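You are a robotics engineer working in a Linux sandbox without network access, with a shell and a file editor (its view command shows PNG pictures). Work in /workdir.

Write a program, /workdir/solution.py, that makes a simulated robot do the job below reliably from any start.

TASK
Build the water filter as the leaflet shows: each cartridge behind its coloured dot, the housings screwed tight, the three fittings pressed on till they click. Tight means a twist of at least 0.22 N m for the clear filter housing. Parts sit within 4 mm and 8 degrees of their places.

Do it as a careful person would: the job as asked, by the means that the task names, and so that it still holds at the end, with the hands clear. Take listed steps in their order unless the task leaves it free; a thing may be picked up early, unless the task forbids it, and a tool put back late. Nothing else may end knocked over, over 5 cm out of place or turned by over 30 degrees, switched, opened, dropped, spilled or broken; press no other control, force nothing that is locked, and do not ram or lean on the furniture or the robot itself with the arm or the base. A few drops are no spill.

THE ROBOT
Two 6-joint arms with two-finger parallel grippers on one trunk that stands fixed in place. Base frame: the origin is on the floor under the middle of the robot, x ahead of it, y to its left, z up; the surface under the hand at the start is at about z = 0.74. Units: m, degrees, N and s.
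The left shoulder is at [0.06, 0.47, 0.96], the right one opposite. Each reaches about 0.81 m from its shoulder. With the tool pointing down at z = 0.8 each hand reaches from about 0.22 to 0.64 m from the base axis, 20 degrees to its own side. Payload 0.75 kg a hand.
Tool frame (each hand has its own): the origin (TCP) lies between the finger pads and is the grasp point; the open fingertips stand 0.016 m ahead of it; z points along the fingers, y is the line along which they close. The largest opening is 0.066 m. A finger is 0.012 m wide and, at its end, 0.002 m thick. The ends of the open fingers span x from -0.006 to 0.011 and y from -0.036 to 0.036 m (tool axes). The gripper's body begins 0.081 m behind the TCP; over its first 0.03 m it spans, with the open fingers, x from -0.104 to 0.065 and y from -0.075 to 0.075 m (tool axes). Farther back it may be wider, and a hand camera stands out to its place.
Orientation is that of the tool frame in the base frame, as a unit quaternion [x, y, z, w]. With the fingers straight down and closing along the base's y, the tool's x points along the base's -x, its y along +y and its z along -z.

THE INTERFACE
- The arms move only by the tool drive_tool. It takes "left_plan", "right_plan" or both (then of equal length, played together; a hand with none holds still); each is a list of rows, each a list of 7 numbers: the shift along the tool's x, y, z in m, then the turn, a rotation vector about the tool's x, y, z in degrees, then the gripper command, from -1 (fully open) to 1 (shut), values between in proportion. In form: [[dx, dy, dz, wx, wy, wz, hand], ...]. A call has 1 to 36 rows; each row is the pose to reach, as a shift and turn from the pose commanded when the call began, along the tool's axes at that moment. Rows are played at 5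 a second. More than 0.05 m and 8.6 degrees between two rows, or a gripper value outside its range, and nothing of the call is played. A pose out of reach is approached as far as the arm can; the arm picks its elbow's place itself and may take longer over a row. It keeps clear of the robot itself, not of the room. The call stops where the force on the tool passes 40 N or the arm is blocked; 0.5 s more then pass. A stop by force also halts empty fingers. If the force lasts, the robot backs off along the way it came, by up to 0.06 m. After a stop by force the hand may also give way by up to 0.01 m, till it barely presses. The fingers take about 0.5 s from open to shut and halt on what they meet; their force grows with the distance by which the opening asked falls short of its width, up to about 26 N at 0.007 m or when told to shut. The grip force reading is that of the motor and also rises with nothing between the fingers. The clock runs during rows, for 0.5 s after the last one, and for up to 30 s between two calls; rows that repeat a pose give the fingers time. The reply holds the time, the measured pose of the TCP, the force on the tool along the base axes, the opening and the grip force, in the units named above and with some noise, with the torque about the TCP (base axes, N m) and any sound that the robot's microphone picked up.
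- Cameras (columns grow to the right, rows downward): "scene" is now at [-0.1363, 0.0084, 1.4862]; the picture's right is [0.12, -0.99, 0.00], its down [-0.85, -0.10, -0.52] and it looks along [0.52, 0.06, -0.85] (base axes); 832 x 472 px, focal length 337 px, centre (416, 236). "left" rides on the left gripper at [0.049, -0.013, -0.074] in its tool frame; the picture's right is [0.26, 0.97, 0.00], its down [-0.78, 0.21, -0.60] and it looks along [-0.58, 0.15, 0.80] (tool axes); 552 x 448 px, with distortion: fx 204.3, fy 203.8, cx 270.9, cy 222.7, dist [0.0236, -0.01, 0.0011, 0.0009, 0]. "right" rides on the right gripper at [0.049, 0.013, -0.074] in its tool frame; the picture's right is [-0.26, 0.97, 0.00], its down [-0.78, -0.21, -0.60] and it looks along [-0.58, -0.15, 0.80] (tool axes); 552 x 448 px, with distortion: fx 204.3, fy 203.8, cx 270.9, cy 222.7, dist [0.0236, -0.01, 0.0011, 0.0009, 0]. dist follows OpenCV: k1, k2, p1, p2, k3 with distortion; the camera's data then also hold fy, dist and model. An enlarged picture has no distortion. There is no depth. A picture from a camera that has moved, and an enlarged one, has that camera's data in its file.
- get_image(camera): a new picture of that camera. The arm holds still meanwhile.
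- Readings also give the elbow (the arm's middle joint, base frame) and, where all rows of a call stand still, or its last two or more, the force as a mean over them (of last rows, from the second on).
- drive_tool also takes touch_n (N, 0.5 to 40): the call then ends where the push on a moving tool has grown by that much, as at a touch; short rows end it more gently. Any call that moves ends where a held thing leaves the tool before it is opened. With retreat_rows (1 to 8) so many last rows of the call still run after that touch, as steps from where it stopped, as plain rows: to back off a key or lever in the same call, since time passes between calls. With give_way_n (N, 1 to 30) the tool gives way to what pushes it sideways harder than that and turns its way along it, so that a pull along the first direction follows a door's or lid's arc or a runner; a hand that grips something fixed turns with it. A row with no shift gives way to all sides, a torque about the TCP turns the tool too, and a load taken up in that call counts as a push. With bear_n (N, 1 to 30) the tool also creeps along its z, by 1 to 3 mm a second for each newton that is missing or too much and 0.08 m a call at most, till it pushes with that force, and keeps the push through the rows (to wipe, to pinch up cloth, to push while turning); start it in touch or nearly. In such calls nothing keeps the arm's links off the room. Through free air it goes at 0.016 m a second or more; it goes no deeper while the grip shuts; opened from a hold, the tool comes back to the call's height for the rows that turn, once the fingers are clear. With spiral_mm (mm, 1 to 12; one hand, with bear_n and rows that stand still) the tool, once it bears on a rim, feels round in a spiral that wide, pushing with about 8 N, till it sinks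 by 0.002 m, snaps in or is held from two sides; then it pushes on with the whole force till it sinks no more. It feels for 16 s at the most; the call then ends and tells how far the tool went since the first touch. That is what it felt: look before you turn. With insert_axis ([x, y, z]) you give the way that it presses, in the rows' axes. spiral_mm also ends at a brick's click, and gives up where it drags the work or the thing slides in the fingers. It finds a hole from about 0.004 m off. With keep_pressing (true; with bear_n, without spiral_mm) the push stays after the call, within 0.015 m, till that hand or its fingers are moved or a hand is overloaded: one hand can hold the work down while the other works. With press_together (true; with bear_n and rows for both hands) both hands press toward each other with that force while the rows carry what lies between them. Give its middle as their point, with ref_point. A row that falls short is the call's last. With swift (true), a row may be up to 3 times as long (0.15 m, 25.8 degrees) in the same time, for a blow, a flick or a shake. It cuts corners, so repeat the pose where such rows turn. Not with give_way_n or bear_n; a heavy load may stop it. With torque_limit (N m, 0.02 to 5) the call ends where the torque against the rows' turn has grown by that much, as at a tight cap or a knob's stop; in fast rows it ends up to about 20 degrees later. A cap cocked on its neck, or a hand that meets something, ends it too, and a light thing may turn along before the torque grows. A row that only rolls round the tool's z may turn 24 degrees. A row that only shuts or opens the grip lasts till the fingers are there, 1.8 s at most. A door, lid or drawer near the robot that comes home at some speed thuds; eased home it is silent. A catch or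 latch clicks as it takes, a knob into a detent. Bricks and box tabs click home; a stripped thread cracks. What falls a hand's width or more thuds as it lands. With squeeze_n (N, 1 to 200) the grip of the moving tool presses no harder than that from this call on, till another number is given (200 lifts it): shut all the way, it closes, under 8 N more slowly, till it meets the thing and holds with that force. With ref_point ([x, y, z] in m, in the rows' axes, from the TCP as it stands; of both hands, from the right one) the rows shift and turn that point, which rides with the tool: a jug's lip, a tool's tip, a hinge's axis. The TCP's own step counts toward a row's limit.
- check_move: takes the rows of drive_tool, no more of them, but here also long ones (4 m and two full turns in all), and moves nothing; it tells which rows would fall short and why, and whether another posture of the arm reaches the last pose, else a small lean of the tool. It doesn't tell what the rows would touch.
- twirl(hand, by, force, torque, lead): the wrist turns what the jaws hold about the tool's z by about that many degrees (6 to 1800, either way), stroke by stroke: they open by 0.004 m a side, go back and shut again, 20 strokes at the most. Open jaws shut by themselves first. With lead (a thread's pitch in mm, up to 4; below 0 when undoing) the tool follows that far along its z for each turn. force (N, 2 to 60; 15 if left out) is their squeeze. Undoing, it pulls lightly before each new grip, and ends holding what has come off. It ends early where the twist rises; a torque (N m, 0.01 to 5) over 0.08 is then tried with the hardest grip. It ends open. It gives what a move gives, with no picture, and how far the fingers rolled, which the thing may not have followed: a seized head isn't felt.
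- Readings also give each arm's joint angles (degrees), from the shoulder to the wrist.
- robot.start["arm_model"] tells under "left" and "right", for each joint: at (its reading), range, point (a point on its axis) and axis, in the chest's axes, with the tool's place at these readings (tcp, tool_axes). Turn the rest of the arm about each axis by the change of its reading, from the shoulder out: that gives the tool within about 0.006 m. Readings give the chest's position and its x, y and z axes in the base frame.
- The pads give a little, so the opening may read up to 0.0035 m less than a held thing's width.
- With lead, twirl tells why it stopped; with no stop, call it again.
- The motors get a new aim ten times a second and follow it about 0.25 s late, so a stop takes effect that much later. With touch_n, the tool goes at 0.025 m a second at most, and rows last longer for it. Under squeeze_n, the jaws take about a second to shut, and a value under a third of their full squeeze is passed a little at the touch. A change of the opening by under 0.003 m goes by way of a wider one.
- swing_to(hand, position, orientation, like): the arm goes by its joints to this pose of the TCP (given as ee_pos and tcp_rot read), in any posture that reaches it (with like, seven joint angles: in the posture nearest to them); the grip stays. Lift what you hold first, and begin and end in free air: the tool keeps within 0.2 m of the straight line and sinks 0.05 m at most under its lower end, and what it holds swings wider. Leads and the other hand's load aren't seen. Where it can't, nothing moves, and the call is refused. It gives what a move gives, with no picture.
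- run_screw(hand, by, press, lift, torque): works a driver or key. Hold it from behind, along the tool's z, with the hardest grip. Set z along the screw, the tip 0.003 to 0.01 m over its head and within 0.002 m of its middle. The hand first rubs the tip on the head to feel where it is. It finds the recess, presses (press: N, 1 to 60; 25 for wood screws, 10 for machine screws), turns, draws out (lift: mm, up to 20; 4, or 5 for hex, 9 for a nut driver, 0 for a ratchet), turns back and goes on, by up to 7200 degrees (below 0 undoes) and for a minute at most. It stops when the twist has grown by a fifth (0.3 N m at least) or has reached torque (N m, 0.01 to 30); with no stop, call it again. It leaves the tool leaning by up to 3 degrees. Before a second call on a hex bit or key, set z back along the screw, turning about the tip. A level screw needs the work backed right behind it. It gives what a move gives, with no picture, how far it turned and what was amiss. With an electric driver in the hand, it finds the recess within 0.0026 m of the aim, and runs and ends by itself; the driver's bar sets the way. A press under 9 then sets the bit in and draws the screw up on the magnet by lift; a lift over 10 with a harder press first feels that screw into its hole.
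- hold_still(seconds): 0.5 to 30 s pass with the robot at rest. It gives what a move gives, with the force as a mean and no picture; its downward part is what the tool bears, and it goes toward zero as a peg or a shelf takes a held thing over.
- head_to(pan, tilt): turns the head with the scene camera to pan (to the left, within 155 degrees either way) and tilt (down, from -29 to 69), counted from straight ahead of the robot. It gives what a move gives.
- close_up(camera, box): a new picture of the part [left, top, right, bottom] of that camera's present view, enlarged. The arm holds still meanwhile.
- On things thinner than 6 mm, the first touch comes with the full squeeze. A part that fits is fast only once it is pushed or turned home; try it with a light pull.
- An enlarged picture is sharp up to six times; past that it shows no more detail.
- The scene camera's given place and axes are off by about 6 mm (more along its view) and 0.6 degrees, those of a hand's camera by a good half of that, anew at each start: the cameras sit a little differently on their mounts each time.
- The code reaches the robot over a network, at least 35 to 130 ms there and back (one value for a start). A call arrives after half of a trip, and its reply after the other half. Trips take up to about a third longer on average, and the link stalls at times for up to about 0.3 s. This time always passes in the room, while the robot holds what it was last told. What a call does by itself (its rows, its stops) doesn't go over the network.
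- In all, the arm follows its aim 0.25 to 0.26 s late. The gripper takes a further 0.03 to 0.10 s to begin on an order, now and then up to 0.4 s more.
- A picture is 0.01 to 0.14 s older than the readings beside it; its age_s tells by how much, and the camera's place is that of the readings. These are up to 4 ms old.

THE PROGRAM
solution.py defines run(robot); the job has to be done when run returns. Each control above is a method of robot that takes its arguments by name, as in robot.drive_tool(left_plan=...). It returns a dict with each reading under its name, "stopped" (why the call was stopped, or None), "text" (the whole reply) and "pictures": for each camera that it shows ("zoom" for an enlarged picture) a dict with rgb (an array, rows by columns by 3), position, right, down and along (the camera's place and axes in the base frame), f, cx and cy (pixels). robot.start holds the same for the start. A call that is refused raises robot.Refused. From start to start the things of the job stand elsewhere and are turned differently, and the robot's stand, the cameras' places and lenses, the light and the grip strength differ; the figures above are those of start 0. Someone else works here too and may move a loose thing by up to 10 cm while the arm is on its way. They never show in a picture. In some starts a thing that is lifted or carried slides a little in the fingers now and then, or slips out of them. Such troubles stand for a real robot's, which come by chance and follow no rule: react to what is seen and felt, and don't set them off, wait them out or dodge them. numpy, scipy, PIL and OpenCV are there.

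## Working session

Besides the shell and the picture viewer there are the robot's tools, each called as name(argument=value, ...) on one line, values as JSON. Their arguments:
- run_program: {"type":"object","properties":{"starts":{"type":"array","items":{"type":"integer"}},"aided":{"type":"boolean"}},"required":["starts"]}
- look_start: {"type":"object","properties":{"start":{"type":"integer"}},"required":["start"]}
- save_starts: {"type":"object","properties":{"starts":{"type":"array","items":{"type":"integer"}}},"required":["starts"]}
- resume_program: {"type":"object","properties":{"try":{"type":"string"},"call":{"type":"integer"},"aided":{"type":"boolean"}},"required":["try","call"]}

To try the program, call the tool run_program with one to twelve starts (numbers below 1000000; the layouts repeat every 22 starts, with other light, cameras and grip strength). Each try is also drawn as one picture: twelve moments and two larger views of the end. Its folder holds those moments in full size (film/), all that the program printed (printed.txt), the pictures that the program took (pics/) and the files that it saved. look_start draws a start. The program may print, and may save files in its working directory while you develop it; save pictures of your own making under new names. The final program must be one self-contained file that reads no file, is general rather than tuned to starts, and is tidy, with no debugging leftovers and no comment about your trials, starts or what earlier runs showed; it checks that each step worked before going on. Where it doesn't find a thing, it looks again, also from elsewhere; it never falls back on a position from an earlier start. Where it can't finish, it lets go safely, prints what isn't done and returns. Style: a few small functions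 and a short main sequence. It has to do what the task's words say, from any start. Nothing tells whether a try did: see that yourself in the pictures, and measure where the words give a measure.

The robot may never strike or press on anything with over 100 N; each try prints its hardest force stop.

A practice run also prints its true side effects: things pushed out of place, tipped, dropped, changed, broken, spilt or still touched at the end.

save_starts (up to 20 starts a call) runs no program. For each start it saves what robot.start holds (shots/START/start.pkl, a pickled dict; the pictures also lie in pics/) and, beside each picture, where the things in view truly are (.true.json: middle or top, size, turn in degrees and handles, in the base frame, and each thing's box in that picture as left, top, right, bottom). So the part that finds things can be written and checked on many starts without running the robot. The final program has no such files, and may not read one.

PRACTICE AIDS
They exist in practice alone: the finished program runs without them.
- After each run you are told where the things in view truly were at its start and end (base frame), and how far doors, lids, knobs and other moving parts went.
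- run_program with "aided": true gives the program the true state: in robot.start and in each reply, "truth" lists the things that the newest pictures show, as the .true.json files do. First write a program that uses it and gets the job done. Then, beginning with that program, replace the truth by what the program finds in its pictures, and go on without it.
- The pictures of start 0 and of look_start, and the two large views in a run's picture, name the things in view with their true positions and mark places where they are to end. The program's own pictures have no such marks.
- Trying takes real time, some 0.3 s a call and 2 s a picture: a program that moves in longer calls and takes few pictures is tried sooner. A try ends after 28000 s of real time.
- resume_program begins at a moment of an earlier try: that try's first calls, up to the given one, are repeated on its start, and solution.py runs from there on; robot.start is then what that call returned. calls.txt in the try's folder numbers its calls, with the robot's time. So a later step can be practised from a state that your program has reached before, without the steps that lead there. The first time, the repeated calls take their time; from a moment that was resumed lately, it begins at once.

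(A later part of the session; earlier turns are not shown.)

run_program(starts=[105,91,17,3,106,92,99,104], aided=true)

```text
start 105: the program ran to its end; ended at 536 s after 377 calls; force stops 0; side effects: none; picture: runs/032_start105/film.png
truly, at the start (base frame, m): water filter base middle [0.597, -0.089, 0.767], turned -90.0 degrees; orange sealing ring middle [0.4, 0.169, 0.743], turned 52.0 degrees; white cartridge middle [0.57, 0.087, 0.79], turned 81.0 degrees; blue end piece middle [0.441, -0.155, 0.746], turned 110.0 degrees; orange sealing ring middle [0.425, 0.068, 0.743], turned 89.0 degrees; black cartridge middle [0.514, 0.106, 0.79], turned -173.0 degrees; orange sealing ring middle [0.402, -0.025, 0.743], turned 179.0 degrees; green cartridge middle [0.603, 0.157, 0.79], turned -57.0 degrees; blue end piece middle [0.361, -0.153, 0.746], turned 89.0 degrees; clear filter housing middle [0.631, -0.278, 0.802], turned 98.0 degrees; clear filter housing middle [0.542, -0.366, 0.802], turned 114.0 degrees; clear filter housing middle [0.527, -0.27, 0.802], turned 85.0 degrees; grey inlet elbow middle [0.489, -0.015, 0.755], turned -112.0 degrees; red flow knob middle [0.414, -0.383, 0.75], turned 32.0 degrees; swan neck spout middle [0.421, -0.299, 0.81], turned 37.0 degrees; nylon wheel middle [0.407, -0.47, 0.745], turned 90.0 degrees
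truly, at the end (base frame, m): water filter base middle [0.597, -0.089, 0.767], turned -90.0 degrees; orange sealing ring middle [0.4, 0.169, 0.743], turned 52.0 degrees; white cartridge middle [0.57, 0.087, 0.79], turned 81.0 degrees; blue end piece middle [0.441, -0.155, 0.746], turned 110.0 degrees; orange sealing ring middle [0.425, 0.068, 0.743], turned 89.0 degrees; black cartridge middle [0.514, 0.106, 0.79], turned -173.0 degrees; orange sealing ring middle [0.402, -0.025, 0.743], turned 179.0 degrees; green cartridge middle [0.603, 0.157, 0.79], turned -57.0 degrees; blue end piece middle [0.361, -0.153, 0.746], turned 89.0 degrees; clear filter housing middle [0.631, -0.278, 0.802], turned 98.0 degrees; clear filter housing middle [0.406, -0.102, 0.802], turned -22.0 degrees; clear filter housing middle [0.527, -0.27, 0.802], turned 85.0 degrees; grey inlet elbow middle [0.489, -0.015, 0.755], turned -112.0 degrees; red flow knob middle [0.414, -0.383, 0.75], turned 32.0 degrees; swan neck spout middle [0.421, -0.299, 0.81], turned 37.0 degrees; nylon wheel middle [0.407, -0.47, 0.745], turned 90.0 degrees
setback: the filter base is not where it was
setback: the filter base is not where it was
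setback: the filter base is not where it was
setback: the filter base is not where it was
setback: the filter base is not where it was
setback: the filter base is not where it was
setback: the filter base is not where it was
setback: the filter base is not where it was
setback: the filter base is not where it was
setback: the filter base is not where it was
Not done: the housing is not in place

start 91: the program ran to its end; ended at 677 s after 439 calls; force stops 0; side effects: none; picture: runs/032_start91/film.png
truly, at the start (base frame, m): water filter base middle [0.579, -0.135, 0.767], turned -92.0 degrees; orange sealing ring middle [0.394, 0.125, 0.743], turned -18.0 degrees; white cartridge middle [0.609, 0.059, 0.79], turned 94.0 degrees; blue end piece middle [0.537, 0.034, 0.746], turned 101.0 degrees; orange sealing ring middle [0.446, 0.03, 0.743], turned 17.0 degrees; black cartridge middle [0.5, 0.107, 0.79], turned 95.0 degrees; blue end piece middle [0.564, 0.135, 0.746], turned 4.0 degrees; orange sealing ring middle [0.399, -0.08, 0.743], turned 100.0 degrees; green cartridge middle [0.639, 0.132, 0.79], turned 41.0 degrees; blue end piece middle [0.463, -0.037, 0.746], turned -83.0 degrees; clear filter housing middle [0.585, -0.311, 0.802], turned 87.0 degrees; clear filter housing middle [0.617, -0.435, 0.802], turned 110.0 degrees; clear filter housing middle [0.458, -0.246, 0.802], turned 115.0 degrees; grey inlet elbow middle [0.361, 0.057, 0.755], turned 157.0 degrees; red flow knob middle [0.395, -0.171, 0.75], turned -67.0 degrees; swan neck spout middle [0.43, -0.354, 0.81], turned 8.0 degrees
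truly, at the end (base frame, m): water filter base middle [0.574, -0.134, 0.767], turned -91.0 degrees; orange sealing ring middle [0.394, 0.125, 0.743], turned -18.0 degrees; white cartridge middle [0.609, 0.059, 0.79], turned 94.0 degrees; blue end piece middle [0.537, 0.034, 0.746], turned 101.0 degrees; orange sealing ring middle [0.446, 0.03, 0.743], turned 17.0 degrees; black cartridge middle [0.5, 0.107, 0.79], turned 95.0 degrees; orange sealing ring middle [0.399, -0.08, 0.743], turned 100.0 degrees; green cartridge middle [0.639, 0.132, 0.79], turned 41.0 degrees; blue end piece middle [0.463, -0.037, 0.746], turned -83.0 degrees; clear filter housing middle [0.597, -0.052, 0.836], turned 55.0 degrees; clear filter housing middle [0.533, -0.39, 0.768], turned 50.0 degrees; clear filter housing middle [0.458, -0.246, 0.802], turned 115.0 degrees; grey inlet elbow middle [0.534, -0.027, 0.783], turned -94.0 degrees; red flow knob middle [0.395, -0.171, 0.75], turned -67.0 degrees; swan neck spout middle [0.53, -0.256, 0.838], turned -93.0 degrees; nylon wheel middle [0.407, -0.52, 0.745], turned 90.0 degrees
setback: the part has slipped out of the fingers
setback: the elbow does not sit right
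setback: the spout does not sit right
The water filter is built.

start 17: the program ran to its end; ended at 519 s after 369 calls; force stops 0; side effects: none; picture: runs/032_start17/film.png
truly, at the start (base frame, m): water filter base middle [0.597, -0.089, 0.767], turned -90.0 degrees; orange sealing ring middle [0.4, 0.169, 0.743], turned 52.0 degrees; white cartridge middle [0.57, 0.087, 0.79], turned 81.0 degrees; blue end piece middle [0.441, -0.155, 0.746], turned 110.0 degrees; orange sealing ring middle [0.425, 0.068, 0.743], turned 89.0 degrees; black cartridge middle [0.514, 0.106, 0.79], turned -173.0 degrees; orange sealing ring middle [0.402, -0.025, 0.743], turned 179.0 degrees; green cartridge middle [0.603, 0.157, 0.79], turned -57.0 degrees; blue end piece middle [0.361, -0.153, 0.746], turned 89.0 degrees; clear filter housing middle [0.631, -0.278, 0.802], turned 98.0 degrees; clear filter housing middle [0.542, -0.366, 0.802], turned 114.0 degrees; clear filter housing middle [0.527, -0.27, 0.802], turned 85.0 degrees; grey inlet elbow middle [0.489, -0.015, 0.755], turned -112.0 degrees; red flow knob middle [0.414, -0.383, 0.75], turned 32.0 degrees; swan neck spout middle [0.421, -0.299, 0.81], turned 37.0 degrees; nylon wheel middle [0.407, -0.47, 0.745], turned 90.0 degrees
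truly, at the end (base frame, m): water filter base middle [0.597, -0.089, 0.767], turned -90.0 degrees; orange sealing ring middle [0.4, 0.169, 0.743], turned 52.0 degrees; white cartridge middle [0.57, 0.087, 0.79], turned 81.0 degrees; blue end piece middle [0.441, -0.155, 0.746], turned 110.0 degrees; orange sealing ring middle [0.425, 0.068, 0.743], turned 89.0 degrees; black cartridge middle [0.514, 0.106, 0.79], turned -173.0 degrees; orange sealing ring middle [0.402, -0.025, 0.743], turned 179.0 degrees; green cartridge middle [0.603, 0.157, 0.79], turned -57.0 degrees; blue end piece middle [0.361, -0.153, 0.746], turned 89.0 degrees; clear filter housing middle [0.631, -0.278, 0.802], turned 98.0 degrees; clear filter housing middle [0.474, -0.106, 0.802], turned 38.0 degrees; clear filter housing middle [0.527, -0.27, 0.802], turned 85.0 degrees; grey inlet elbow middle [0.489, -0.015, 0.755], turned -112.0 degrees; red flow knob middle [0.414, -0.383, 0.75], turned 32.0 degrees; swan neck spout middle [0.421, -0.299, 0.81], turned 37.0 degrees; nylon wheel middle [0.407, -0.47, 0.745], turned 90.0 degrees
setback: the filter base is not where it was
setback: the filter base is not where it was
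setback: the part has slipped out of the fingers
setback: the filter base is not where it was
setback: the filter base is not where it was
setback: the filter base is not where it was
setback: the filter base is not where it was
setback: the filter base is not where it was
setback: the filter base is not where it was
setback: the filter base is not where it was
Not done: the housing is not in place

start 3: the program ran to its end; ended at 578 s after 373 calls; force stops 0; side effects: none; picture: runs/032_start3/film.png
truly, at the start (base frame, m): water filter base middle [0.579, -0.135, 0.767], turned -92.0 degrees; orange sealing ring middle [0.394, 0.125, 0.743], turned -18.0 degrees; white cartridge middle [0.609, 0.059, 0.79], turned 94.0 degrees; blue end piece middle [0.537, 0.034, 0.746], turned 101.0 degrees; orange sealing ring middle [0.446, 0.03, 0.743], turned 17.0 degrees; black cartridge middle [0.5, 0.107, 0.79], turned 95.0 degrees; orange sealing ring middle [0.399, -0.08, 0.743], turned 100.0 degrees; green cartridge middle [0.639, 0.132, 0.79], turned 41.0 degrees; blue end piece middle [0.463, -0.037, 0.746], turned -83.0 degrees; clear filter housing middle [0.585, -0.311, 0.802], turned 87.0 degrees; clear filter housing middle [0.617, -0.435, 0.802], turned 110.0 degrees; clear filter housing middle [0.458, -0.246, 0.802], turned 115.0 degrees; grey inlet elbow middle [0.361, 0.057, 0.755], turned 157.0 degrees; red flow knob middle [0.395, -0.171, 0.75], turned -67.0 degrees; swan neck spout middle [0.43, -0.354, 0.81], turned 8.0 degrees; nylon wheel middle [0.475, -0.52, 0.745], turned 90.0 degrees
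truly, at the end (base frame, m): water filter base middle [0.577, -0.133, 0.767], turned -91.0 degrees; orange sealing ring middle [0.394, 0.125, 0.743], turned -18.0 degrees; white cartridge middle [0.609, 0.059, 0.79], turned 94.0 degrees; blue end piece middle [0.537, 0.034, 0.746], turned 101.0 degrees; orange sealing ring middle [0.446, 0.03, 0.743], turned 17.0 degrees; black cartridge middle [0.5, 0.107, 0.79], turned 95.0 degrees; orange sealing ring middle [0.399, -0.08, 0.743], turned 100.0 degrees; green cartridge middle [0.639, 0.132, 0.79], turned 41.0 degrees; blue end piece middle [0.463, -0.037, 0.746], turned -83.0 degrees; clear filter housing middle [0.585, -0.311, 0.802], turned 87.0 degrees; clear filter housing middle [0.6, -0.051, 0.836], turned 91.0 degrees; clear filter housing middle [0.458, -0.246, 0.802], turned 115.0 degrees; grey inlet elbow middle [0.537, -0.026, 0.783], turned -95.0 degrees; red flow knob middle [0.395, -0.171, 0.75], turned -67.0 degrees; swan neck spout middle [0.533, -0.255, 0.838], turned -91.0 degrees; nylon wheel middle [0.407, -0.52, 0.745], turned 90.0 degrees
setback: the elbow does not sit right
setback: the spout does not sit right
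The water filter is built.

start 106: the program ran to its end; ended at 266 s after 207 calls; force stops 0; side effects: none; picture: runs/032_start106/film.png
truly, at the start (base frame, m): water filter base middle [0.538, 0.028, 0.767], turned -91.0 degrees; orange sealing ring middle [0.359, 0.285, 0.743], turned 175.0 degrees; white cartridge middle [0.547, 0.205, 0.79], turned 61.0 degrees; blue end piece middle [0.721, 0.279, 0.746], turned -161.0 degrees; orange sealing ring middle [0.455, 0.203, 0.743], turned 92.0 degrees; black cartridge middle [0.453, 0.279, 0.79], turned 55.0 degrees; blue end piece middle [0.391, 0.008, 0.746], turned 61.0 degrees; orange sealing ring middle [0.358, 0.095, 0.743], turned 79.0 degrees; green cartridge middle [0.573, 0.267, 0.79], turned 82.0 degrees; blue end piece middle [0.427, -0.158, 0.746], turned 30.0 degrees; clear filter housing middle [0.569, -0.173, 0.802], turned 77.0 degrees; clear filter housing middle [0.572, -0.295, 0.802], turned 83.0 degrees; clear filter housing middle [0.412, -0.065, 0.802], turned 117.0 degrees; grey inlet elbow middle [0.335, 0.004, 0.755], turned -26.0 degrees; red flow knob middle [0.398, -0.233, 0.75], turned -155.0 degrees; swan neck spout middle [0.479, -0.234, 0.81], turned -33.0 degrees
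truly, at the end (base frame, m): water filter base middle [0.538, 0.028, 0.767], turned -91.0 degrees; orange sealing ring middle [0.359, 0.285, 0.743], turned 175.0 degrees; white cartridge middle [0.547, 0.205, 0.79], turned 61.0 degrees; blue end piece middle [0.721, 0.279, 0.746], turned -161.0 degrees; orange sealing ring middle [0.455, 0.203, 0.743], turned 92.0 degrees; black cartridge middle [0.453, 0.279, 0.79], turned 55.0 degrees; blue end piece middle [0.391, 0.008, 0.746], turned 61.0 degrees; orange sealing ring middle [0.358, 0.095, 0.743], turned 79.0 degrees; green cartridge middle [0.573, 0.267, 0.79], turned 82.0 degrees; blue end piece middle [0.427, -0.158, 0.746], turned 30.0 degrees; clear filter housing middle [0.569, -0.173, 0.802], turned 77.0 degrees; clear filter housing middle [0.572, -0.295, 0.802], turned 83.0 degrees; clear filter housing middle [0.412, -0.065, 0.802], turned 117.0 degrees; grey inlet elbow middle [0.497, 0.135, 0.783], turned -90.0 degrees; red flow knob middle [0.398, -0.233, 0.75], turned -155.0 degrees; swan neck spout middle [0.494, -0.094, 0.838], turned -91.0 degrees
setback: the elbow does not sit right
setback: the spout does not sit right
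The water filter is built.

start 92: the program ran to its end; ended at 325 s after 222 calls; force stops 0; side effects: none; picture: runs/032_start92/film.png
truly, at the start (base frame, m): water filter base middle [0.507, 0.042, 0.767], turned -89.0 degrees; orange sealing ring middle [0.339, 0.329, 0.743], turned 107.0 degrees; white cartridge middle [0.486, 0.277, 0.79], turned 114.0 degrees; blue end piece middle [0.389, 0.241, 0.746], turned -164.0 degrees; orange sealing ring middle [0.298, 0.226, 0.743], turned 108.0 degrees; black cartridge middle [0.433, 0.347, 0.79], turned 86.0 degrees; blue end piece middle [0.281, -0.039, 0.746], turned -143.0 degrees; orange sealing ring middle [0.325, 0.107, 0.743], turned 70.0 degrees; green cartridge middle [0.518, 0.339, 0.79], turned -122.0 degrees; blue end piece middle [0.355, -0.229, 0.746], turned -141.0 degrees; clear filter housing middle [0.532, -0.132, 0.802], turned 82.0 degrees; clear filter housing middle [0.507, -0.24, 0.802], turned 121.0 degrees; clear filter housing middle [0.367, -0.121, 0.802], turned 72.0 degrees; grey inlet elbow middle [0.351, 0.028, 0.755], turned -131.0 degrees; red flow knob middle [0.397, 0.141, 0.75], turned 81.0 degrees; swan neck spout middle [0.293, -0.145, 0.81], turned -92.0 degrees
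truly, at the end (base frame, m): water filter base middle [0.503, 0.043, 0.767], turned -88.0 degrees; orange sealing ring middle [0.339, 0.329, 0.743], turned 107.0 degrees; white cartridge middle [0.486, 0.277, 0.79], turned 114.0 degrees; blue end piece middle [0.389, 0.241, 0.746], turned -164.0 degrees; orange sealing ring middle [0.298, 0.226, 0.743], turned 108.0 degrees; black cartridge middle [0.433, 0.347, 0.79], turned 86.0 degrees; blue end piece middle [0.281, -0.039, 0.746], turned -143.0 degrees; orange sealing ring middle [0.325, 0.107, 0.743], turned 70.0 degrees; green cartridge middle [0.518, 0.339, 0.79], turned -122.0 degrees; blue end piece middle [0.355, -0.229, 0.746], turned -141.0 degrees; clear filter housing middle [0.532, -0.132, 0.802], turned 82.0 degrees; clear filter housing middle [0.507, -0.24, 0.802], turned 121.0 degrees; clear filter housing middle [0.367, -0.121, 0.802], turned 72.0 degrees; grey inlet elbow middle [0.458, 0.149, 0.783], turned -88.0 degrees; red flow knob middle [0.397, 0.141, 0.75], turned 81.0 degrees; swan neck spout middle [0.465, -0.08, 0.838], turned -88.0 degrees
setback: the elbow does not sit right
setback: the spout does not sit right
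The water filter is built.

start 99: the program ran to its end; ended at 302 s after 230 calls; force stops 0; side effects: none; picture: runs/032_start99/film.png
truly, at the start (base frame, m): water filter base middle [0.489, -0.089, 0.767], turned -89.0 degrees; orange sealing ring middle [0.323, 0.177, 0.743], turned -71.0 degrees; white cartridge middle [0.514, 0.089, 0.79], turned 94.0 degrees; blue end piece middle [0.418, 0.1, 0.746], turned 67.0 degrees; orange sealing ring middle [0.26, 0.018, 0.743], turned 95.0 degrees; black cartridge middle [0.398, 0.16, 0.79], turned -177.0 degrees; blue end piece middle [0.332, 0.087, 0.746], turned 179.0 degrees; orange sealing ring middle [0.358, 0.016, 0.743], turned 127.0 degrees; green cartridge middle [0.467, 0.18, 0.79], turned 57.0 degrees; blue end piece middle [0.281, -0.233, 0.746], turned -21.0 degrees; clear filter housing middle [0.52, -0.28, 0.802], turned 89.0 degrees; clear filter housing middle [0.345, -0.361, 0.802], turned 60.0 degrees; clear filter housing middle [0.351, -0.235, 0.802], turned 67.0 degrees; grey inlet elbow middle [0.278, -0.061, 0.755], turned 55.0 degrees; red flow knob middle [0.307, -0.157, 0.75], turned 157.0 degrees; swan neck spout middle [0.44, -0.364, 0.81], turned 104.0 degrees
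truly, at the end (base frame, m): water filter base middle [0.489, -0.089, 0.767], turned -89.0 degrees; orange sealing ring middle [0.323, 0.177, 0.743], turned -71.0 degrees; white cartridge middle [0.514, 0.089, 0.79], turned 94.0 degrees; blue end piece middle [0.418, 0.1, 0.746], turned 67.0 degrees; orange sealing ring middle [0.26, 0.018, 0.743], turned 95.0 degrees; black cartridge middle [0.398, 0.16, 0.79], turned -177.0 degrees; blue end piece middle [0.332, 0.087, 0.746], turned 179.0 degrees; orange sealing ring middle [0.358, 0.016, 0.743], turned 127.0 degrees; green cartridge middle [0.467, 0.18, 0.79], turned 57.0 degrees; blue end piece middle [0.281, -0.233, 0.746], turned -21.0 degrees; clear filter housing middle [0.52, -0.28, 0.802], turned 89.0 degrees; clear filter housing middle [0.345, -0.361, 0.802], turned 60.0 degrees; clear filter housing middle [0.351, -0.235, 0.802], turned 67.0 degrees; grey inlet elbow middle [0.445, 0.018, 0.783], turned -89.0 degrees; red flow knob middle [0.307, -0.157, 0.75], turned 157.0 degrees; swan neck spout middle [0.448, -0.212, 0.838], turned -90.0 degrees
setback: the elbow does not sit right
setback: the spout does not sit right
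The water filter is built.

start 104: the program ran to its end; ended at 334 s after 241 calls; force stops 0; side effects: none; picture: runs/032_start104/film.png
truly, at the start (base frame, m): water filter base middle [0.52, 0.011, 0.767], turned -89.0 degrees; orange sealing ring middle [0.419, 0.265, 0.743], turned -95.0 degrees; white cartridge middle [0.465, 0.188, 0.79], turned 119.0 degrees; blue end piece middle [0.529, 0.178, 0.746], turned -177.0 degrees; orange sealing ring middle [0.367, 0.163, 0.743], turned 98.0 degrees; black cartridge middle [0.501, 0.258, 0.79], turned 31.0 degrees; blue end piece middle [0.588, 0.198, 0.746], turned 96.0 degrees; orange sealing ring middle [0.38, 0.002, 0.743], turned -99.0 degrees; green cartridge middle [0.651, 0.267, 0.79], turned 87.0 degrees; blue end piece middle [0.364, 0.071, 0.746], turned 88.0 degrees; clear filter housing middle [0.573, -0.202, 0.802], turned 92.0 degrees; clear filter housing middle [0.522, -0.29, 0.802], turned 86.0 degrees; clear filter housing middle [0.441, -0.167, 0.802], turned 83.0 degrees; grey inlet elbow middle [0.405, -0.243, 0.755], turned -45.0 degrees; red flow knob middle [0.324, -0.247, 0.75], turned 104.0 degrees; swan neck spout middle [0.341, -0.126, 0.81], turned -37.0 degrees
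truly, at the end (base frame, m): water filter base middle [0.518, 0.012, 0.767], turned -89.0 degrees; orange sealing ring middle [0.419, 0.265, 0.743], turned -95.0 degrees; white cartridge middle [0.465, 0.188, 0.79], turned 119.0 degrees; blue end piece middle [0.529, 0.178, 0.746], turned -177.0 degrees; orange sealing ring middle [0.367, 0.163, 0.743], turned 98.0 degrees; black cartridge middle [0.501, 0.258, 0.79], turned 31.0 degrees; blue end piece middle [0.588, 0.198, 0.746], turned 96.0 degrees; orange sealing ring middle [0.38, 0.002, 0.743], turned -99.0 degrees; green cartridge middle [0.651, 0.267, 0.79], turned 87.0 degrees; blue end piece middle [0.364, 0.071, 0.746], turned 88.0 degrees; clear filter housing middle [0.573, -0.202, 0.802], turned 92.0 degrees; clear filter housing middle [0.522, -0.29, 0.802], turned 86.0 degrees; clear filter housing middle [0.441, -0.167, 0.802], turned 83.0 degrees; grey inlet elbow middle [0.473, 0.119, 0.783], turned -88.0 degrees; red flow knob middle [0.324, -0.247, 0.75], turned 104.0 degrees; swan neck spout middle [0.478, -0.111, 0.838], turned -91.0 degrees
setback: the elbow does not sit right
setback: the spout does not sit right
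The water filter is built.
```

```bash
cd /workdir; for s in 106 92 99 104 91 3; do echo "== $s"; grep -E "WRONG|CHECK|truth|picked|pop|swivel|PLAN|PRINT|END" runs/032_start$s/log.txt | cut -c1-230; done | cut -c1-200
```

```text
== 106
#60 PLAN elbow direct left [  0. 350.   0.] [343.9   5.3 740. ] pick cost 4.8 of 7.1
#70 picked [ 0.6  0.1 -2.2]
#71   truth [('water', 0.538, 0.028, 0.767, -91.0, 0), ('grey ', 0.33, 0.011, 0.769, -27.0, 2)]
#71 WRONG 9.0
#83 CHECK elbow left False [ 0.2  0.2 -1.   0.3 -0.3  8.8]
#84   truth [('water', 0.538, 0.028, 0.767, -91.0, 0), ('grey ', 0.497, 0.135, 0.783, -82.0, 0)]
#84 PRINT setback: the elbow does not sit right
#89 PLAN elbow direct left [  5. 180.   0.] [499.8 132.1 767. ] pick cost 1.3 of 3.2
#99     drive_tool ['heard: pop']
#99 picked [ 0.4  0.1 -1. ]
#100   truth [('water', 0.537, 0.028, 0.767, -91.0, 0), ('grey ', 0.493, 0.137, 0.799, -81.0, 2)]
#112 CHECK elbow left True [0. 0. 0. 0. 0. 0.]
#113   truth [('water', 0.537, 0.028, 0.767, -91.0, 0), ('grey ', 0.497, 0.135, 0.783, -91.0, 0)]
#114   truth [('water', 0.537, 0.028, 0.767, -91.0, 0), ('grey ', 0.497, 0.135, 0.783, -91.0, 0)]
#118 PLAN spout direct right [ 15. 180.   0.] [ 461.7 -218.4  740. ] pick cost 0.7 of 3.1
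#128 picked [ 0.6 -1.2 -2.4]
#129   truth [('water', 0.537, 0.028, 0.767, -91.0, 0), ('swan ', 0.473, -0.235, 0.827, -33.0, 3)]
#129 WRONG 9.0
#147 CHECK spout scene False [-0.   0.1  0.1 -0.2  0.2  8.1]
#148   truth [('water', 0.537, 0.028, 0.767, -91.0, 0), ('swan ', 0.498, -0.094, 0.838, -81.0, 0)]
#148 PRINT setback: the spout does not sit right
#151 PLAN spout direct right [ 25. 180.   0.] [496.9 -69.  768.1] pick cost 1.1 of 3.7
#163     drive_tool ['heard: pop']
#163 picked [ 0.5  0.9 -3. ]
#164   truth [('water', 0.538, 0.028, 0.767, -91.0, 0), ('swan ', 0.496, -0.095, 0.852, -80.0, 1)]
#186 CHECK spout scene True [0. 0. 0. 0. 0. 0.]
#187   truth [('water', 0.538, 0.028, 0.767, -91.0, 0), ('swan ', 0.494, -0.094, 0.838, -91.0, 0)]
#188   truth [('water', 0.538, 0.028, 0.767, -91.0, 0), ('swan ', 0.494, -0.094, 0.838, -91.0, 0)]
#188 PLAN spout direct right [ 20. 180.   0.] [497.5 -67.7 768. ] pick cost 1.1 of 3.4
#199 swivel t255 [495.7 -64.4 858.8] F [-5.3, -3.2, 0.8] M [0.01, -0.1, -0.06] w 0.0064 []
#199 picked [-5.3 -3.2  0.8]
#200   truth [('water', 0.538, 0.028, 0.767, -91.0, 0), ('swan ', 0.494, -0.094, 0.838, -91.0, 0)]
#203   truth [('water', 0.538, 0.028, 0.767, -91.0, 0), ('swan ', 0.494, -0.094, 0.838, -91.0, 0)]
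#203 PRINT The water filter is built.
#207 END real 407 s began 26447 cpu 65
== 92
#60 PLAN elbow direct left [  0. 180.   0.] [348.6  20.9 740. ] pick cost 0.5 of 1.8
#71 picked [ 1.5 -1.2 -2.2]
#72   truth [('water', 0.507, 0.042, 0.767, -89.0, 0), ('grey ', 0.348, 0.033, 0.771, -131.0, 2)]
#72 WRONG -9.0
#84 CHECK elbow left False [ 0.1  0.2 -0.5  0.2  0.1 -9.2]
#85   truth [('water', 0.506, 0.042, 0.767, -89.0, 0), ('grey ', 0.464, 0.149, 0.783, -98.0, 0)]
#85 PRINT setback: the elbow does not sit right
#90 PLAN elbow direct left [  0. 180.   0.] [464.4 141.3 767.5] pick cost 1.2 of 2.5
#100     drive_tool ['heard: pop']
#100 picked [ 0.7 -0.8 -2.5]
#101   truth [('water', 0.504, 0.044, 0.767, -88.0, 0), ('grey ', 0.457, 0.154, 0.8, -98.0, 2)]
#114 CHECK elbow left True [0. 0. 0. 0. 0. 0.]
#115   truth [('water', 0.504, 0.044, 0.767, -88.0, 0), ('grey ', 0.459, 0.15, 0.783, -88.0, 0)]
#116   truth [('water', 0.504, 0.044, 0.767, -88.0, 0), ('grey ', 0.459, 0.15, 0.783, -88.0, 0)]
#120 PLAN spout direct left [40. 30.  0.] [ 294.6 -123.   740. ] pick cost 1.0 of 4.2
#131 picked [-0.5  0.6 -2.5]
#132   truth [('water', 0.504, 0.044, 0.767, -88.0, 0), ('swan ', 0.292, -0.141, 0.809, -95.0, 11)]
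#132 WRONG -9.0
#168 CHECK spout scene False [  0.    0.    0.    0.6   0.  -14.1]
#169   truth [('water', 0.504, 0.044, 0.767, -88.0, 0), ('swan ', 0.46, -0.079, 0.838, -104.0, 0)]
#169 PRINT setback: the spout does not sit right
#171 PLAN spout direct right [ 15. 180.   0.] [465.2 -57.7 768. ] pick cost 0.4 of 2.0
#182     drive_tool ['heard: pop']
#182 picked [-0.1  1.  -2.2]
#183   truth [('water', 0.504, 0.044, 0.767, -88.0, 0), ('swan ', 0.458, -0.08, 0.855, -104.0, 1)]
#198 CHECK spout scene True [0. 0. 0. 0. 0. 0.]
#199   truth [('water', 0.504, 0.044, 0.767, -88.0, 0), ('swan ', 0.466, -0.08, 0.838, -88.0, 0)]
#200   truth [('water', 0.504, 0.044, 0.767, -88.0, 0), ('swan ', 0.466, -0.08, 0.838, -88.0, 0)]
#200 PLAN spout direct right [ 20. 180.   0.] [466.2 -57.4 768. ] pick cost 0.5 of 2.1
#214 swivel t315 [465.2 -56.2 857.3] F [-0.9, -0.1, 1.7] M [0.31, -0.43, -0.31] w 0.0071 ['stopped in row 8 (right hand): the torque grew by the amount asked; the commanded pose is now the measured on
#214 picked [-0.9 -0.1  1.7]
#215   truth [('water', 0.503, 0.043, 0.768, -88.0, 0), ('swan ', 0.465, -0.08, 0.838, -88.0, 0)]
#218   truth [('water', 0.503, 0.043, 0.767, -88.0, 0), ('swan ', 0.465, -0.08, 0.838, -88.0, 0)]
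#218 PRINT The water filter is built.
#222 END real 474 s began 26449 cpu 71
== 99
#60 PLAN elbow direct right [ 15. 350.   0.] [280.6 -54.9 740. ] pick cost 2.2 of 5.4
#71 picked [ 1.1  1.  -1.1]
#72   truth [('water', 0.489, -0.089, 0.767, -89.0, 0), ('grey ', 0.275, -0.066, 0.775, 55.0, 2)]
#72 WRONG 9.0
#89 CHECK elbow right False [ 0.2  0.2 -0.6  0.1 -0.2  8.2]
#90   truth [('water', 0.489, -0.089, 0.767, -89.0, 0), ('grey ', 0.443, 0.017, 0.783, -80.0, 0)]
#90 PRINT setback: the elbow does not sit right
#95 PLAN elbow direct left [ 15. 180.   0.] [441.4  10.4 767.4] pick cost 1.6 of 4.1
#109     drive_tool ['heard: pop']
#109 picked [ 0.5 -1.3 -2.3]
#110   truth [('water', 0.489, -0.089, 0.767, -89.0, 0), ('grey ', 0.441, 0.021, 0.797, -80.0, 2)]
#130 CHECK elbow left True [0. 0. 0. 0. 0. 0.]
#131   truth [('water', 0.489, -0.089, 0.767, -89.0, 0), ('grey ', 0.445, 0.018, 0.783, -89.0, 0)]
#132   truth [('water', 0.489, -0.089, 0.767, -89.0, 0), ('grey ', 0.445, 0.018, 0.783, -89.0, 0)]
#136 PLAN spout direct right [  0. 180.   0.] [ 443.5 -386.   740. ] pick cost 1.0 of 1.3
#150 picked [ 0.6 -0.2 -2.9]
#151   truth [('water', 0.489, -0.089, 0.767, -89.0, 0), ('swan ', 0.434, -0.366, 0.832, 104.0, 1)]
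#151 WRONG 9.0
#166 CHECK spout scene False [ 0.1 -0.1 -0.1 -0.  -0.1  7.8]
#167   truth [('water', 0.489, -0.089, 0.767, -89.0, 0), ('swan ', 0.453, -0.212, 0.838, -80.0, 0)]
#167 PRINT setback: the spout does not sit right
#170 PLAN spout direct right [  0. 180.   0.] [ 446.2 -189.1  768. ] pick cost 0.3 of 0.6
#188     drive_tool ['heard: pop']
#188 picked [ 0.6 -0.6 -3.3]
#189   truth [('water', 0.489, -0.089, 0.767, -89.0, 0), ('swan ', 0.449, -0.215, 0.856, -82.0, 1)]
#210 CHECK spout scene True [0. 0. 0. 0. 0. 0.]
#211   truth [('water', 0.489, -0.089, 0.767, -89.0, 0), ('swan ', 0.449, -0.212, 0.838, -90.0, 0)]
#212   truth [('water', 0.489, -0.089, 0.767, -89.0, 0), ('swan ', 0.449, -0.212, 0.838, -90.0, 0)]
#212 PLAN spout direct right [  0. 180.   0.] [ 445.7 -189.4  768. ] pick cost 0.3 of 0.6
#222 swivel t293 [ 444.9 -186.1  858.1] F [-1.1, -0.8, 7.1] M [-0.09, 0.0, -0.04] w 0.0067 []
#222 picked [-1.1 -0.8  7.1]
#223   truth [('water', 0.489, -0.089, 0.767, -89.0, 0), ('swan ', 0.449, -0.212, 0.838, -90.0, 0)]
#226   truth [('water', 0.489, -0.089, 0.767, -89.0, 0), ('swan ', 0.448, -0.212, 0.838, -90.0, 0)]
#226 PRINT The water filter is built.
#230 END real 456 s began 26419 cpu 67
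== 104
#60 PLAN elbow RELAY  [336.  -39.9 740. ] yaw 220 right [ 15. 350. 220.] [ 406.  -246.5  740. ] pick cost 5.9 of 17.1
#71 picked [-0.1  1.1 -2.2]
#72   truth [('water', 0.52, 0.011, 0.767, -89.0, 0), ('grey ', 0.398, -0.246, 0.778, -45.0, 2)]
#85 PLAN elbow direct left [5. 0. 0.] [339.1 -37.8 740. ] pick cost 2.1 of 4.4
#96 picked [ 0.5 -2.  -1.8]
#97   truth [('water', 0.52, 0.011, 0.767, -89.0, 0), ('grey ', 0.334, -0.036, 0.767, 40.0, 2)]
#97 WRONG 9.0
#115 CHECK elbow left False [ 0.4  0.6 -0.6  0.1 -0.3  7.1]
#116   truth [('water', 0.52, 0.011, 0.767, -89.0, 0), ('grey ', 0.476, 0.118, 0.783, -81.0, 0)]
#116 PRINT setback: the elbow does not sit right
#122 PLAN elbow direct left [  0. 180.   0.] [470.3 114.  767.4] pick cost 1.3 of 2.7
#132     drive_tool ['heard: pop']
#132 picked [ 0.1 -1.1 -1.9]
#133   truth [('water', 0.518, 0.013, 0.767, -89.0, 0), ('grey ', 0.47, 0.122, 0.798, -82.0, 2)]
#145 CHECK elbow left True [0. 0. 0. 0. 0. 0.]
#146   truth [('water', 0.518, 0.013, 0.767, -89.0, 0), ('grey ', 0.473, 0.119, 0.783, -88.0, 0)]
#147   truth [('water', 0.518, 0.013, 0.767, -89.0, 0), ('grey ', 0.473, 0.119, 0.783, -88.0, 0)]
#151 PLAN spout direct right [ 10. 180.   0.] [ 318.7 -111.1  740. ] pick cost 0.4 of 1.8
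#161 picked [ 0.5 -0.3 -2.2]
#162   truth [('water', 0.518, 0.013, 0.767, -89.0, 0), ('swan ', 0.336, -0.131, 0.83, -37.0, 2)]
#162 WRONG 9.0
#178 CHECK spout scene False [ 0.2 -0.1  0.1 -0.2 -0.   7.7]
#179   truth [('water', 0.518, 0.013, 0.767, -89.0, 0), ('swan ', 0.482, -0.111, 0.838, -81.0, 0)]
#179 PRINT setback: the spout does not sit right
#182 PLAN spout direct right [ 15. 180.   0.] [472.7 -85.3 768.1] pick cost 0.7 of 2.1
#195     drive_tool ['heard: pop']
#195 picked [ 1.2  0.7 -3.3]
#196   truth [('water', 0.518, 0.012, 0.767, -89.0, 0), ('swan ', 0.477, -0.113, 0.851, -82.0, 1)]
#220 CHECK spout scene True [0. 0. 0. 0. 0. 0.]
#221   truth [('water', 0.518, 0.012, 0.767, -89.0, 0), ('swan ', 0.478, -0.111, 0.838, -91.0, 0)]
#222   truth [('water', 0.518, 0.012, 0.767, -89.0, 0), ('swan ', 0.478, -0.111, 0.838, -91.0, 0)]
#222 PLAN spout direct right [ 15. 180.   0.] [472.  -85.2 768. ] pick cost 0.4 of 1.8
#233 swivel t324 [472.3 -84.5 860.4] F [-4.6, -4.1, 1.6] M [0.39, -0.64, -0.4] w 0.0065 []
#233 picked [-4.6 -4.1  1.6]
#234   truth [('water', 0.518, 0.012, 0.767, -89.0, 0), ('swan ', 0.478, -0.111, 0.838, -91.0, 0)]
#237   truth [('water', 0.518, 0.012, 0.767, -89.0, 0), ('swan ', 0.478, -0.111, 0.838, -91.0, 0)]
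#237 PRINT The water filter is built.
#241 END real 488 s began 26451 cpu 80
== 91
#59 PLAN housing direct right [ 40.  60. 340.] [ 618.7 -436.6  740. ] pick cost 0.6 of 4.0
#69 picked [ 0.1  0.1 -2.9]
#70   truth [('water', 0.579, -0.135, 0.767, -92.0, 0), ('clear', 0.611, -0.434, 0.817, 109.0, 2)]
#71 PRINT setback: the part has slipped out of the fingers
#79 PLAN housing direct right [ 40.  70. 330.] [ 586.4 -312.4  740. ] pick cost 0.6 of 4.1
#89 picked [ 0.3 -0.2 -2.8]
#90   truth [('water', 0.579, -0.135, 0.767, -92.0, 0), ('clear', 0.578, -0.312, 0.816, 86.0, 2), ('clear', 0.533, -0.39, 0.768, 50.0, 90)]
#111 CHECK housing right True [-0.  0.  0.  0.  0.  0.]
#112   truth [('water', 0.579, -0.135, 0.767, -92.0, 0), ('clear', 0.604, -0.052, 0.842, 51.0, 0), ('clear', 0.533, -0.39, 0.768, 50.0, 90)]
#113   truth [('water', 0.579, -0.135, 0.767, -92.0, 0), ('clear', 0.604, -0.052, 0.842, 51.0, 0), ('clear', 0.533, -0.39, 0.768, 50.0, 90)]
#253   truth [('water', 0.576, -0.134, 0.767, -91.0, 0), ('clear', 0.599, -0.051, 0.836, 55.0, 0), ('clear', 0.533, -0.39, 0.768, 50.0, 90)]
#257 PLAN elbow RELAY  [391.8  33.7 740. ] yaw 20 left [  5. 350.  20.] [356.2  59.6 740. ] pick cost 0.5 of 20.0
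#267 picked [ 0.2  0.2 -2.9]
#268   truth [('water', 0.576, -0.134, 0.767, -91.0, 0), ('grey ', 0.358, 0.063, 0.773, 157.0, 2)]
#280 PLAN elbow direct right [ 50. 330.   0.] [392.5  33.5 740. ] pick cost 1.7 of 13.9
#291 picked [ 1.3  4.5 -3. ]
#292   truth [('water', 0.576, -0.134, 0.767, -91.0, 0), ('grey ', 0.398, 0.034, 0.774, -165.0, 0)]
#292 WRONG -9.0
#305 CHECK elbow right False [ -0.    0.2  -0.5  -0.1  -0.1 -12.4]
#306   truth [('water', 0.576, -0.134, 0.767, -91.0, 0), ('grey ', 0.537, -0.027, 0.783, -104.0, 0)]
#306 PRINT setback: the elbow does not sit right
#312 PLAN elbow RELAY  [ 379.8 -296.1  740. ] yaw 340 right [ 45. 340. 340.] [537.2 -34.3 767.5] pick cost 5.2 of 26.3
#327     drive_tool ['heard: pop']
#327 picked [ 2.   1.4 -2.3]
#328   truth [('water', 0.575, -0.134, 0.767, -90.0, 0), ('grey ', 0.534, -0.028, 0.798, -104.0, 1)]
#342 PLAN elbow direct right [ 55. 330.   0.] [ 378.1 -295.6  740. ] pick cost 1.4 of 12.5
#355 picked [ 0.4  1.7 -2. ]
#356   truth [('water', 0.575, -0.134, 0.767, -90.0, 0), ('grey ', 0.383, -0.296, 0.782, 162.0, 1)]
#370 CHECK elbow right True [0. 0. 0. 0. 0. 0.]
#371   truth [('water', 0.575, -0.134, 0.767, -90.0, 0), ('grey ', 0.534, -0.027, 0.783, -94.0, 0)]
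#372   truth [('water', 0.575, -0.134, 0.767, -90.0, 0), ('grey ', 0.534, -0.027, 0.783, -94.0, 0)]
#377 PLAN spout direct right [0. 0. 0.] [ 408.3 -357.7  740. ] pick cost 0.3 of 2.6
#387 picked [ 0.4  0.2 -3. ]
#388   truth [('water', 0.575, -0.134, 0.767, -90.0, 0), ('swan ', 0.425, -0.355, 0.833, 8.0, 1)]
#388 WRONG -9.0
#404 CHECK spout scene False [-0.  -0.1 -0.3  0.5 -0.2 -5.2]
#405   truth [('water', 0.575, -0.134, 0.767, -90.0, 0), ('swan ', 0.529, -0.256, 0.838, -98.0, 0)]
#405 PRINT setback: the spout does not sit right
#407 PLAN spout direct right [  0. 180.   0.] [ 534.2 -234.1  767.8] pick cost 2.1 of 4.2
#417     drive_tool ['heard: pop']
#417 picked [-0.2  0.6 -3. ]
#418   truth [('water', 0.574, -0.134, 0.767, -91.0, 0), ('swan ', 0.524, -0.258, 0.853, -101.0, 2)]
#436 CHECK spout scene True [0. 0. 0. 0. 0. 0.]
#437   truth [('water', 0.574, -0.134, 0.767, -91.0, 0), ('swan ', 0.53, -0.256, 0.838, -93.0, 0)]
#438   truth [('water', 0.574, -0.134, 0.767, -91.0, 0), ('swan ', 0.53, -0.256, 0.838, -93.0, 0)]
#438 PRINT The water filter is built.
#439 END real 880 s began 26448 cpu 156
== 3
#59 PLAN housing direct right [ 45.  60. 340.] [ 622.  -435.3  740. ] pick cost 0.7 of 4.1
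#69 picked [-0.4 -0.3 -3.3]
#70   truth [('water', 0.579, -0.135, 0.767, -92.0, 0), ('clear', 0.611, -0.434, 0.816, 110.0, 3)]
#88 CHECK housing right True [-0.  0.  0.  0.  0. -0.]
#89   truth [('water', 0.579, -0.134, 0.767, -92.0, 0), ('clear', 0.605, -0.052, 0.842, 89.0, 0)]
#90   truth [('water', 0.579, -0.134, 0.767, -92.0, 0), ('clear', 0.605, -0.052, 0.842, 89.0, 0)]
#216   truth [('water', 0.577, -0.134, 0.767, -91.0, 0), ('clear', 0.6, -0.051, 0.836, 92.0, 0)]
#221 PLAN elbow RELAY  [391.8  35.5 740. ] yaw 20 left [ 10. 350.  20.] [357.8  60.5 740. ] pick cost 0.6 of 19.9
#233 picked [-1.2  0.2 -3. ]
#234   truth [('water', 0.577, -0.134, 0.767, -91.0, 0), ('grey ', 0.359, 0.062, 0.775, 157.0, 2)]
#246 PLAN elbow direct right [ 50. 330.   0.] [391.3  33.3 740. ] pick cost 1.7 of 13.7
#256 picked [ 1.5  5.4 -1.7]
#257   truth [('water', 0.577, -0.134, 0.767, -91.0, 0), ('grey ', 0.391, 0.029, 0.772, -161.0, 2)]
#257 WRONG 9.0
#271 CHECK elbow right False [-0.1  0.4 -1.3 -0.   0.2  6.5]
#272   truth [('water', 0.577, -0.134, 0.767, -91.0, 0), ('grey ', 0.535, -0.026, 0.783, -85.0, 0)]
#272 PRINT setback: the elbow does not sit right
#278 PLAN elbow direct right [ 55. 330.   0.] [542.1 -31.1 766.7] pick cost 6.8 of 18.1
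#289     drive_tool ['heard: pop']
#289 picked [ 3.7  2.5 -3. ]
#290   truth [('water', 0.577, -0.134, 0.767, -91.0, 0), ('grey ', 0.536, -0.026, 0.803, -88.0, 1)]
#303 CHECK elbow right True [0. 0. 0. 0. 0. 0.]
#304   truth [('water', 0.577, -0.133, 0.767, -91.0, 0), ('grey ', 0.537, -0.025, 0.783, -95.0, 0)]
#305   truth [('water', 0.577, -0.133, 0.767, -91.0, 0), ('grey ', 0.537, -0.025, 0.783, -95.0, 0)]
#309 PLAN spout direct right [0. 0. 0.] [ 410.9 -356.5  740. ] pick cost 0.3 of 2.4
#319 picked [-0.6  0.9 -3.4]
#320   truth [('water', 0.577, -0.133, 0.767, -91.0, 0), ('swan ', 0.424, -0.356, 0.833, 9.0, 1)]
#320 WRONG 9.0
#338 CHECK spout scene False [ 0.  -0.  -0.   0.1 -0.2  8.3]
#339   truth [('water', 0.577, -0.133, 0.767, -91.0, 0), ('swan ', 0.537, -0.255, 0.838, -82.0, 0)]
#339 PRINT setback: the spout does not sit right
#341 PLAN spout direct right [  0. 180.   0.] [ 539.4 -230.7  768. ] pick cost 1.7 of 3.7
#351     drive_tool ['heard: pop']
#351 picked [ 1.5  0.5 -3.2]
#352   truth [('water', 0.577, -0.133, 0.767, -91.0, 0), ('swan ', 0.533, -0.257, 0.852, -82.0, 2)]
#370 CHECK spout scene True [0. 0. 0. 0. 0. 0.]
#371   truth [('water', 0.577, -0.133, 0.767, -91.0, 0), ('swan ', 0.533, -0.255, 0.838, -91.0, 0)]
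#372   truth [('water', 0.577, -0.133, 0.767, -91.0, 0), ('swan ', 0.533, -0.255, 0.838, -91.0, 0)]
#372 PRINT The water filter is built.
#373 END real 770 s began 26419 cpu 106
```

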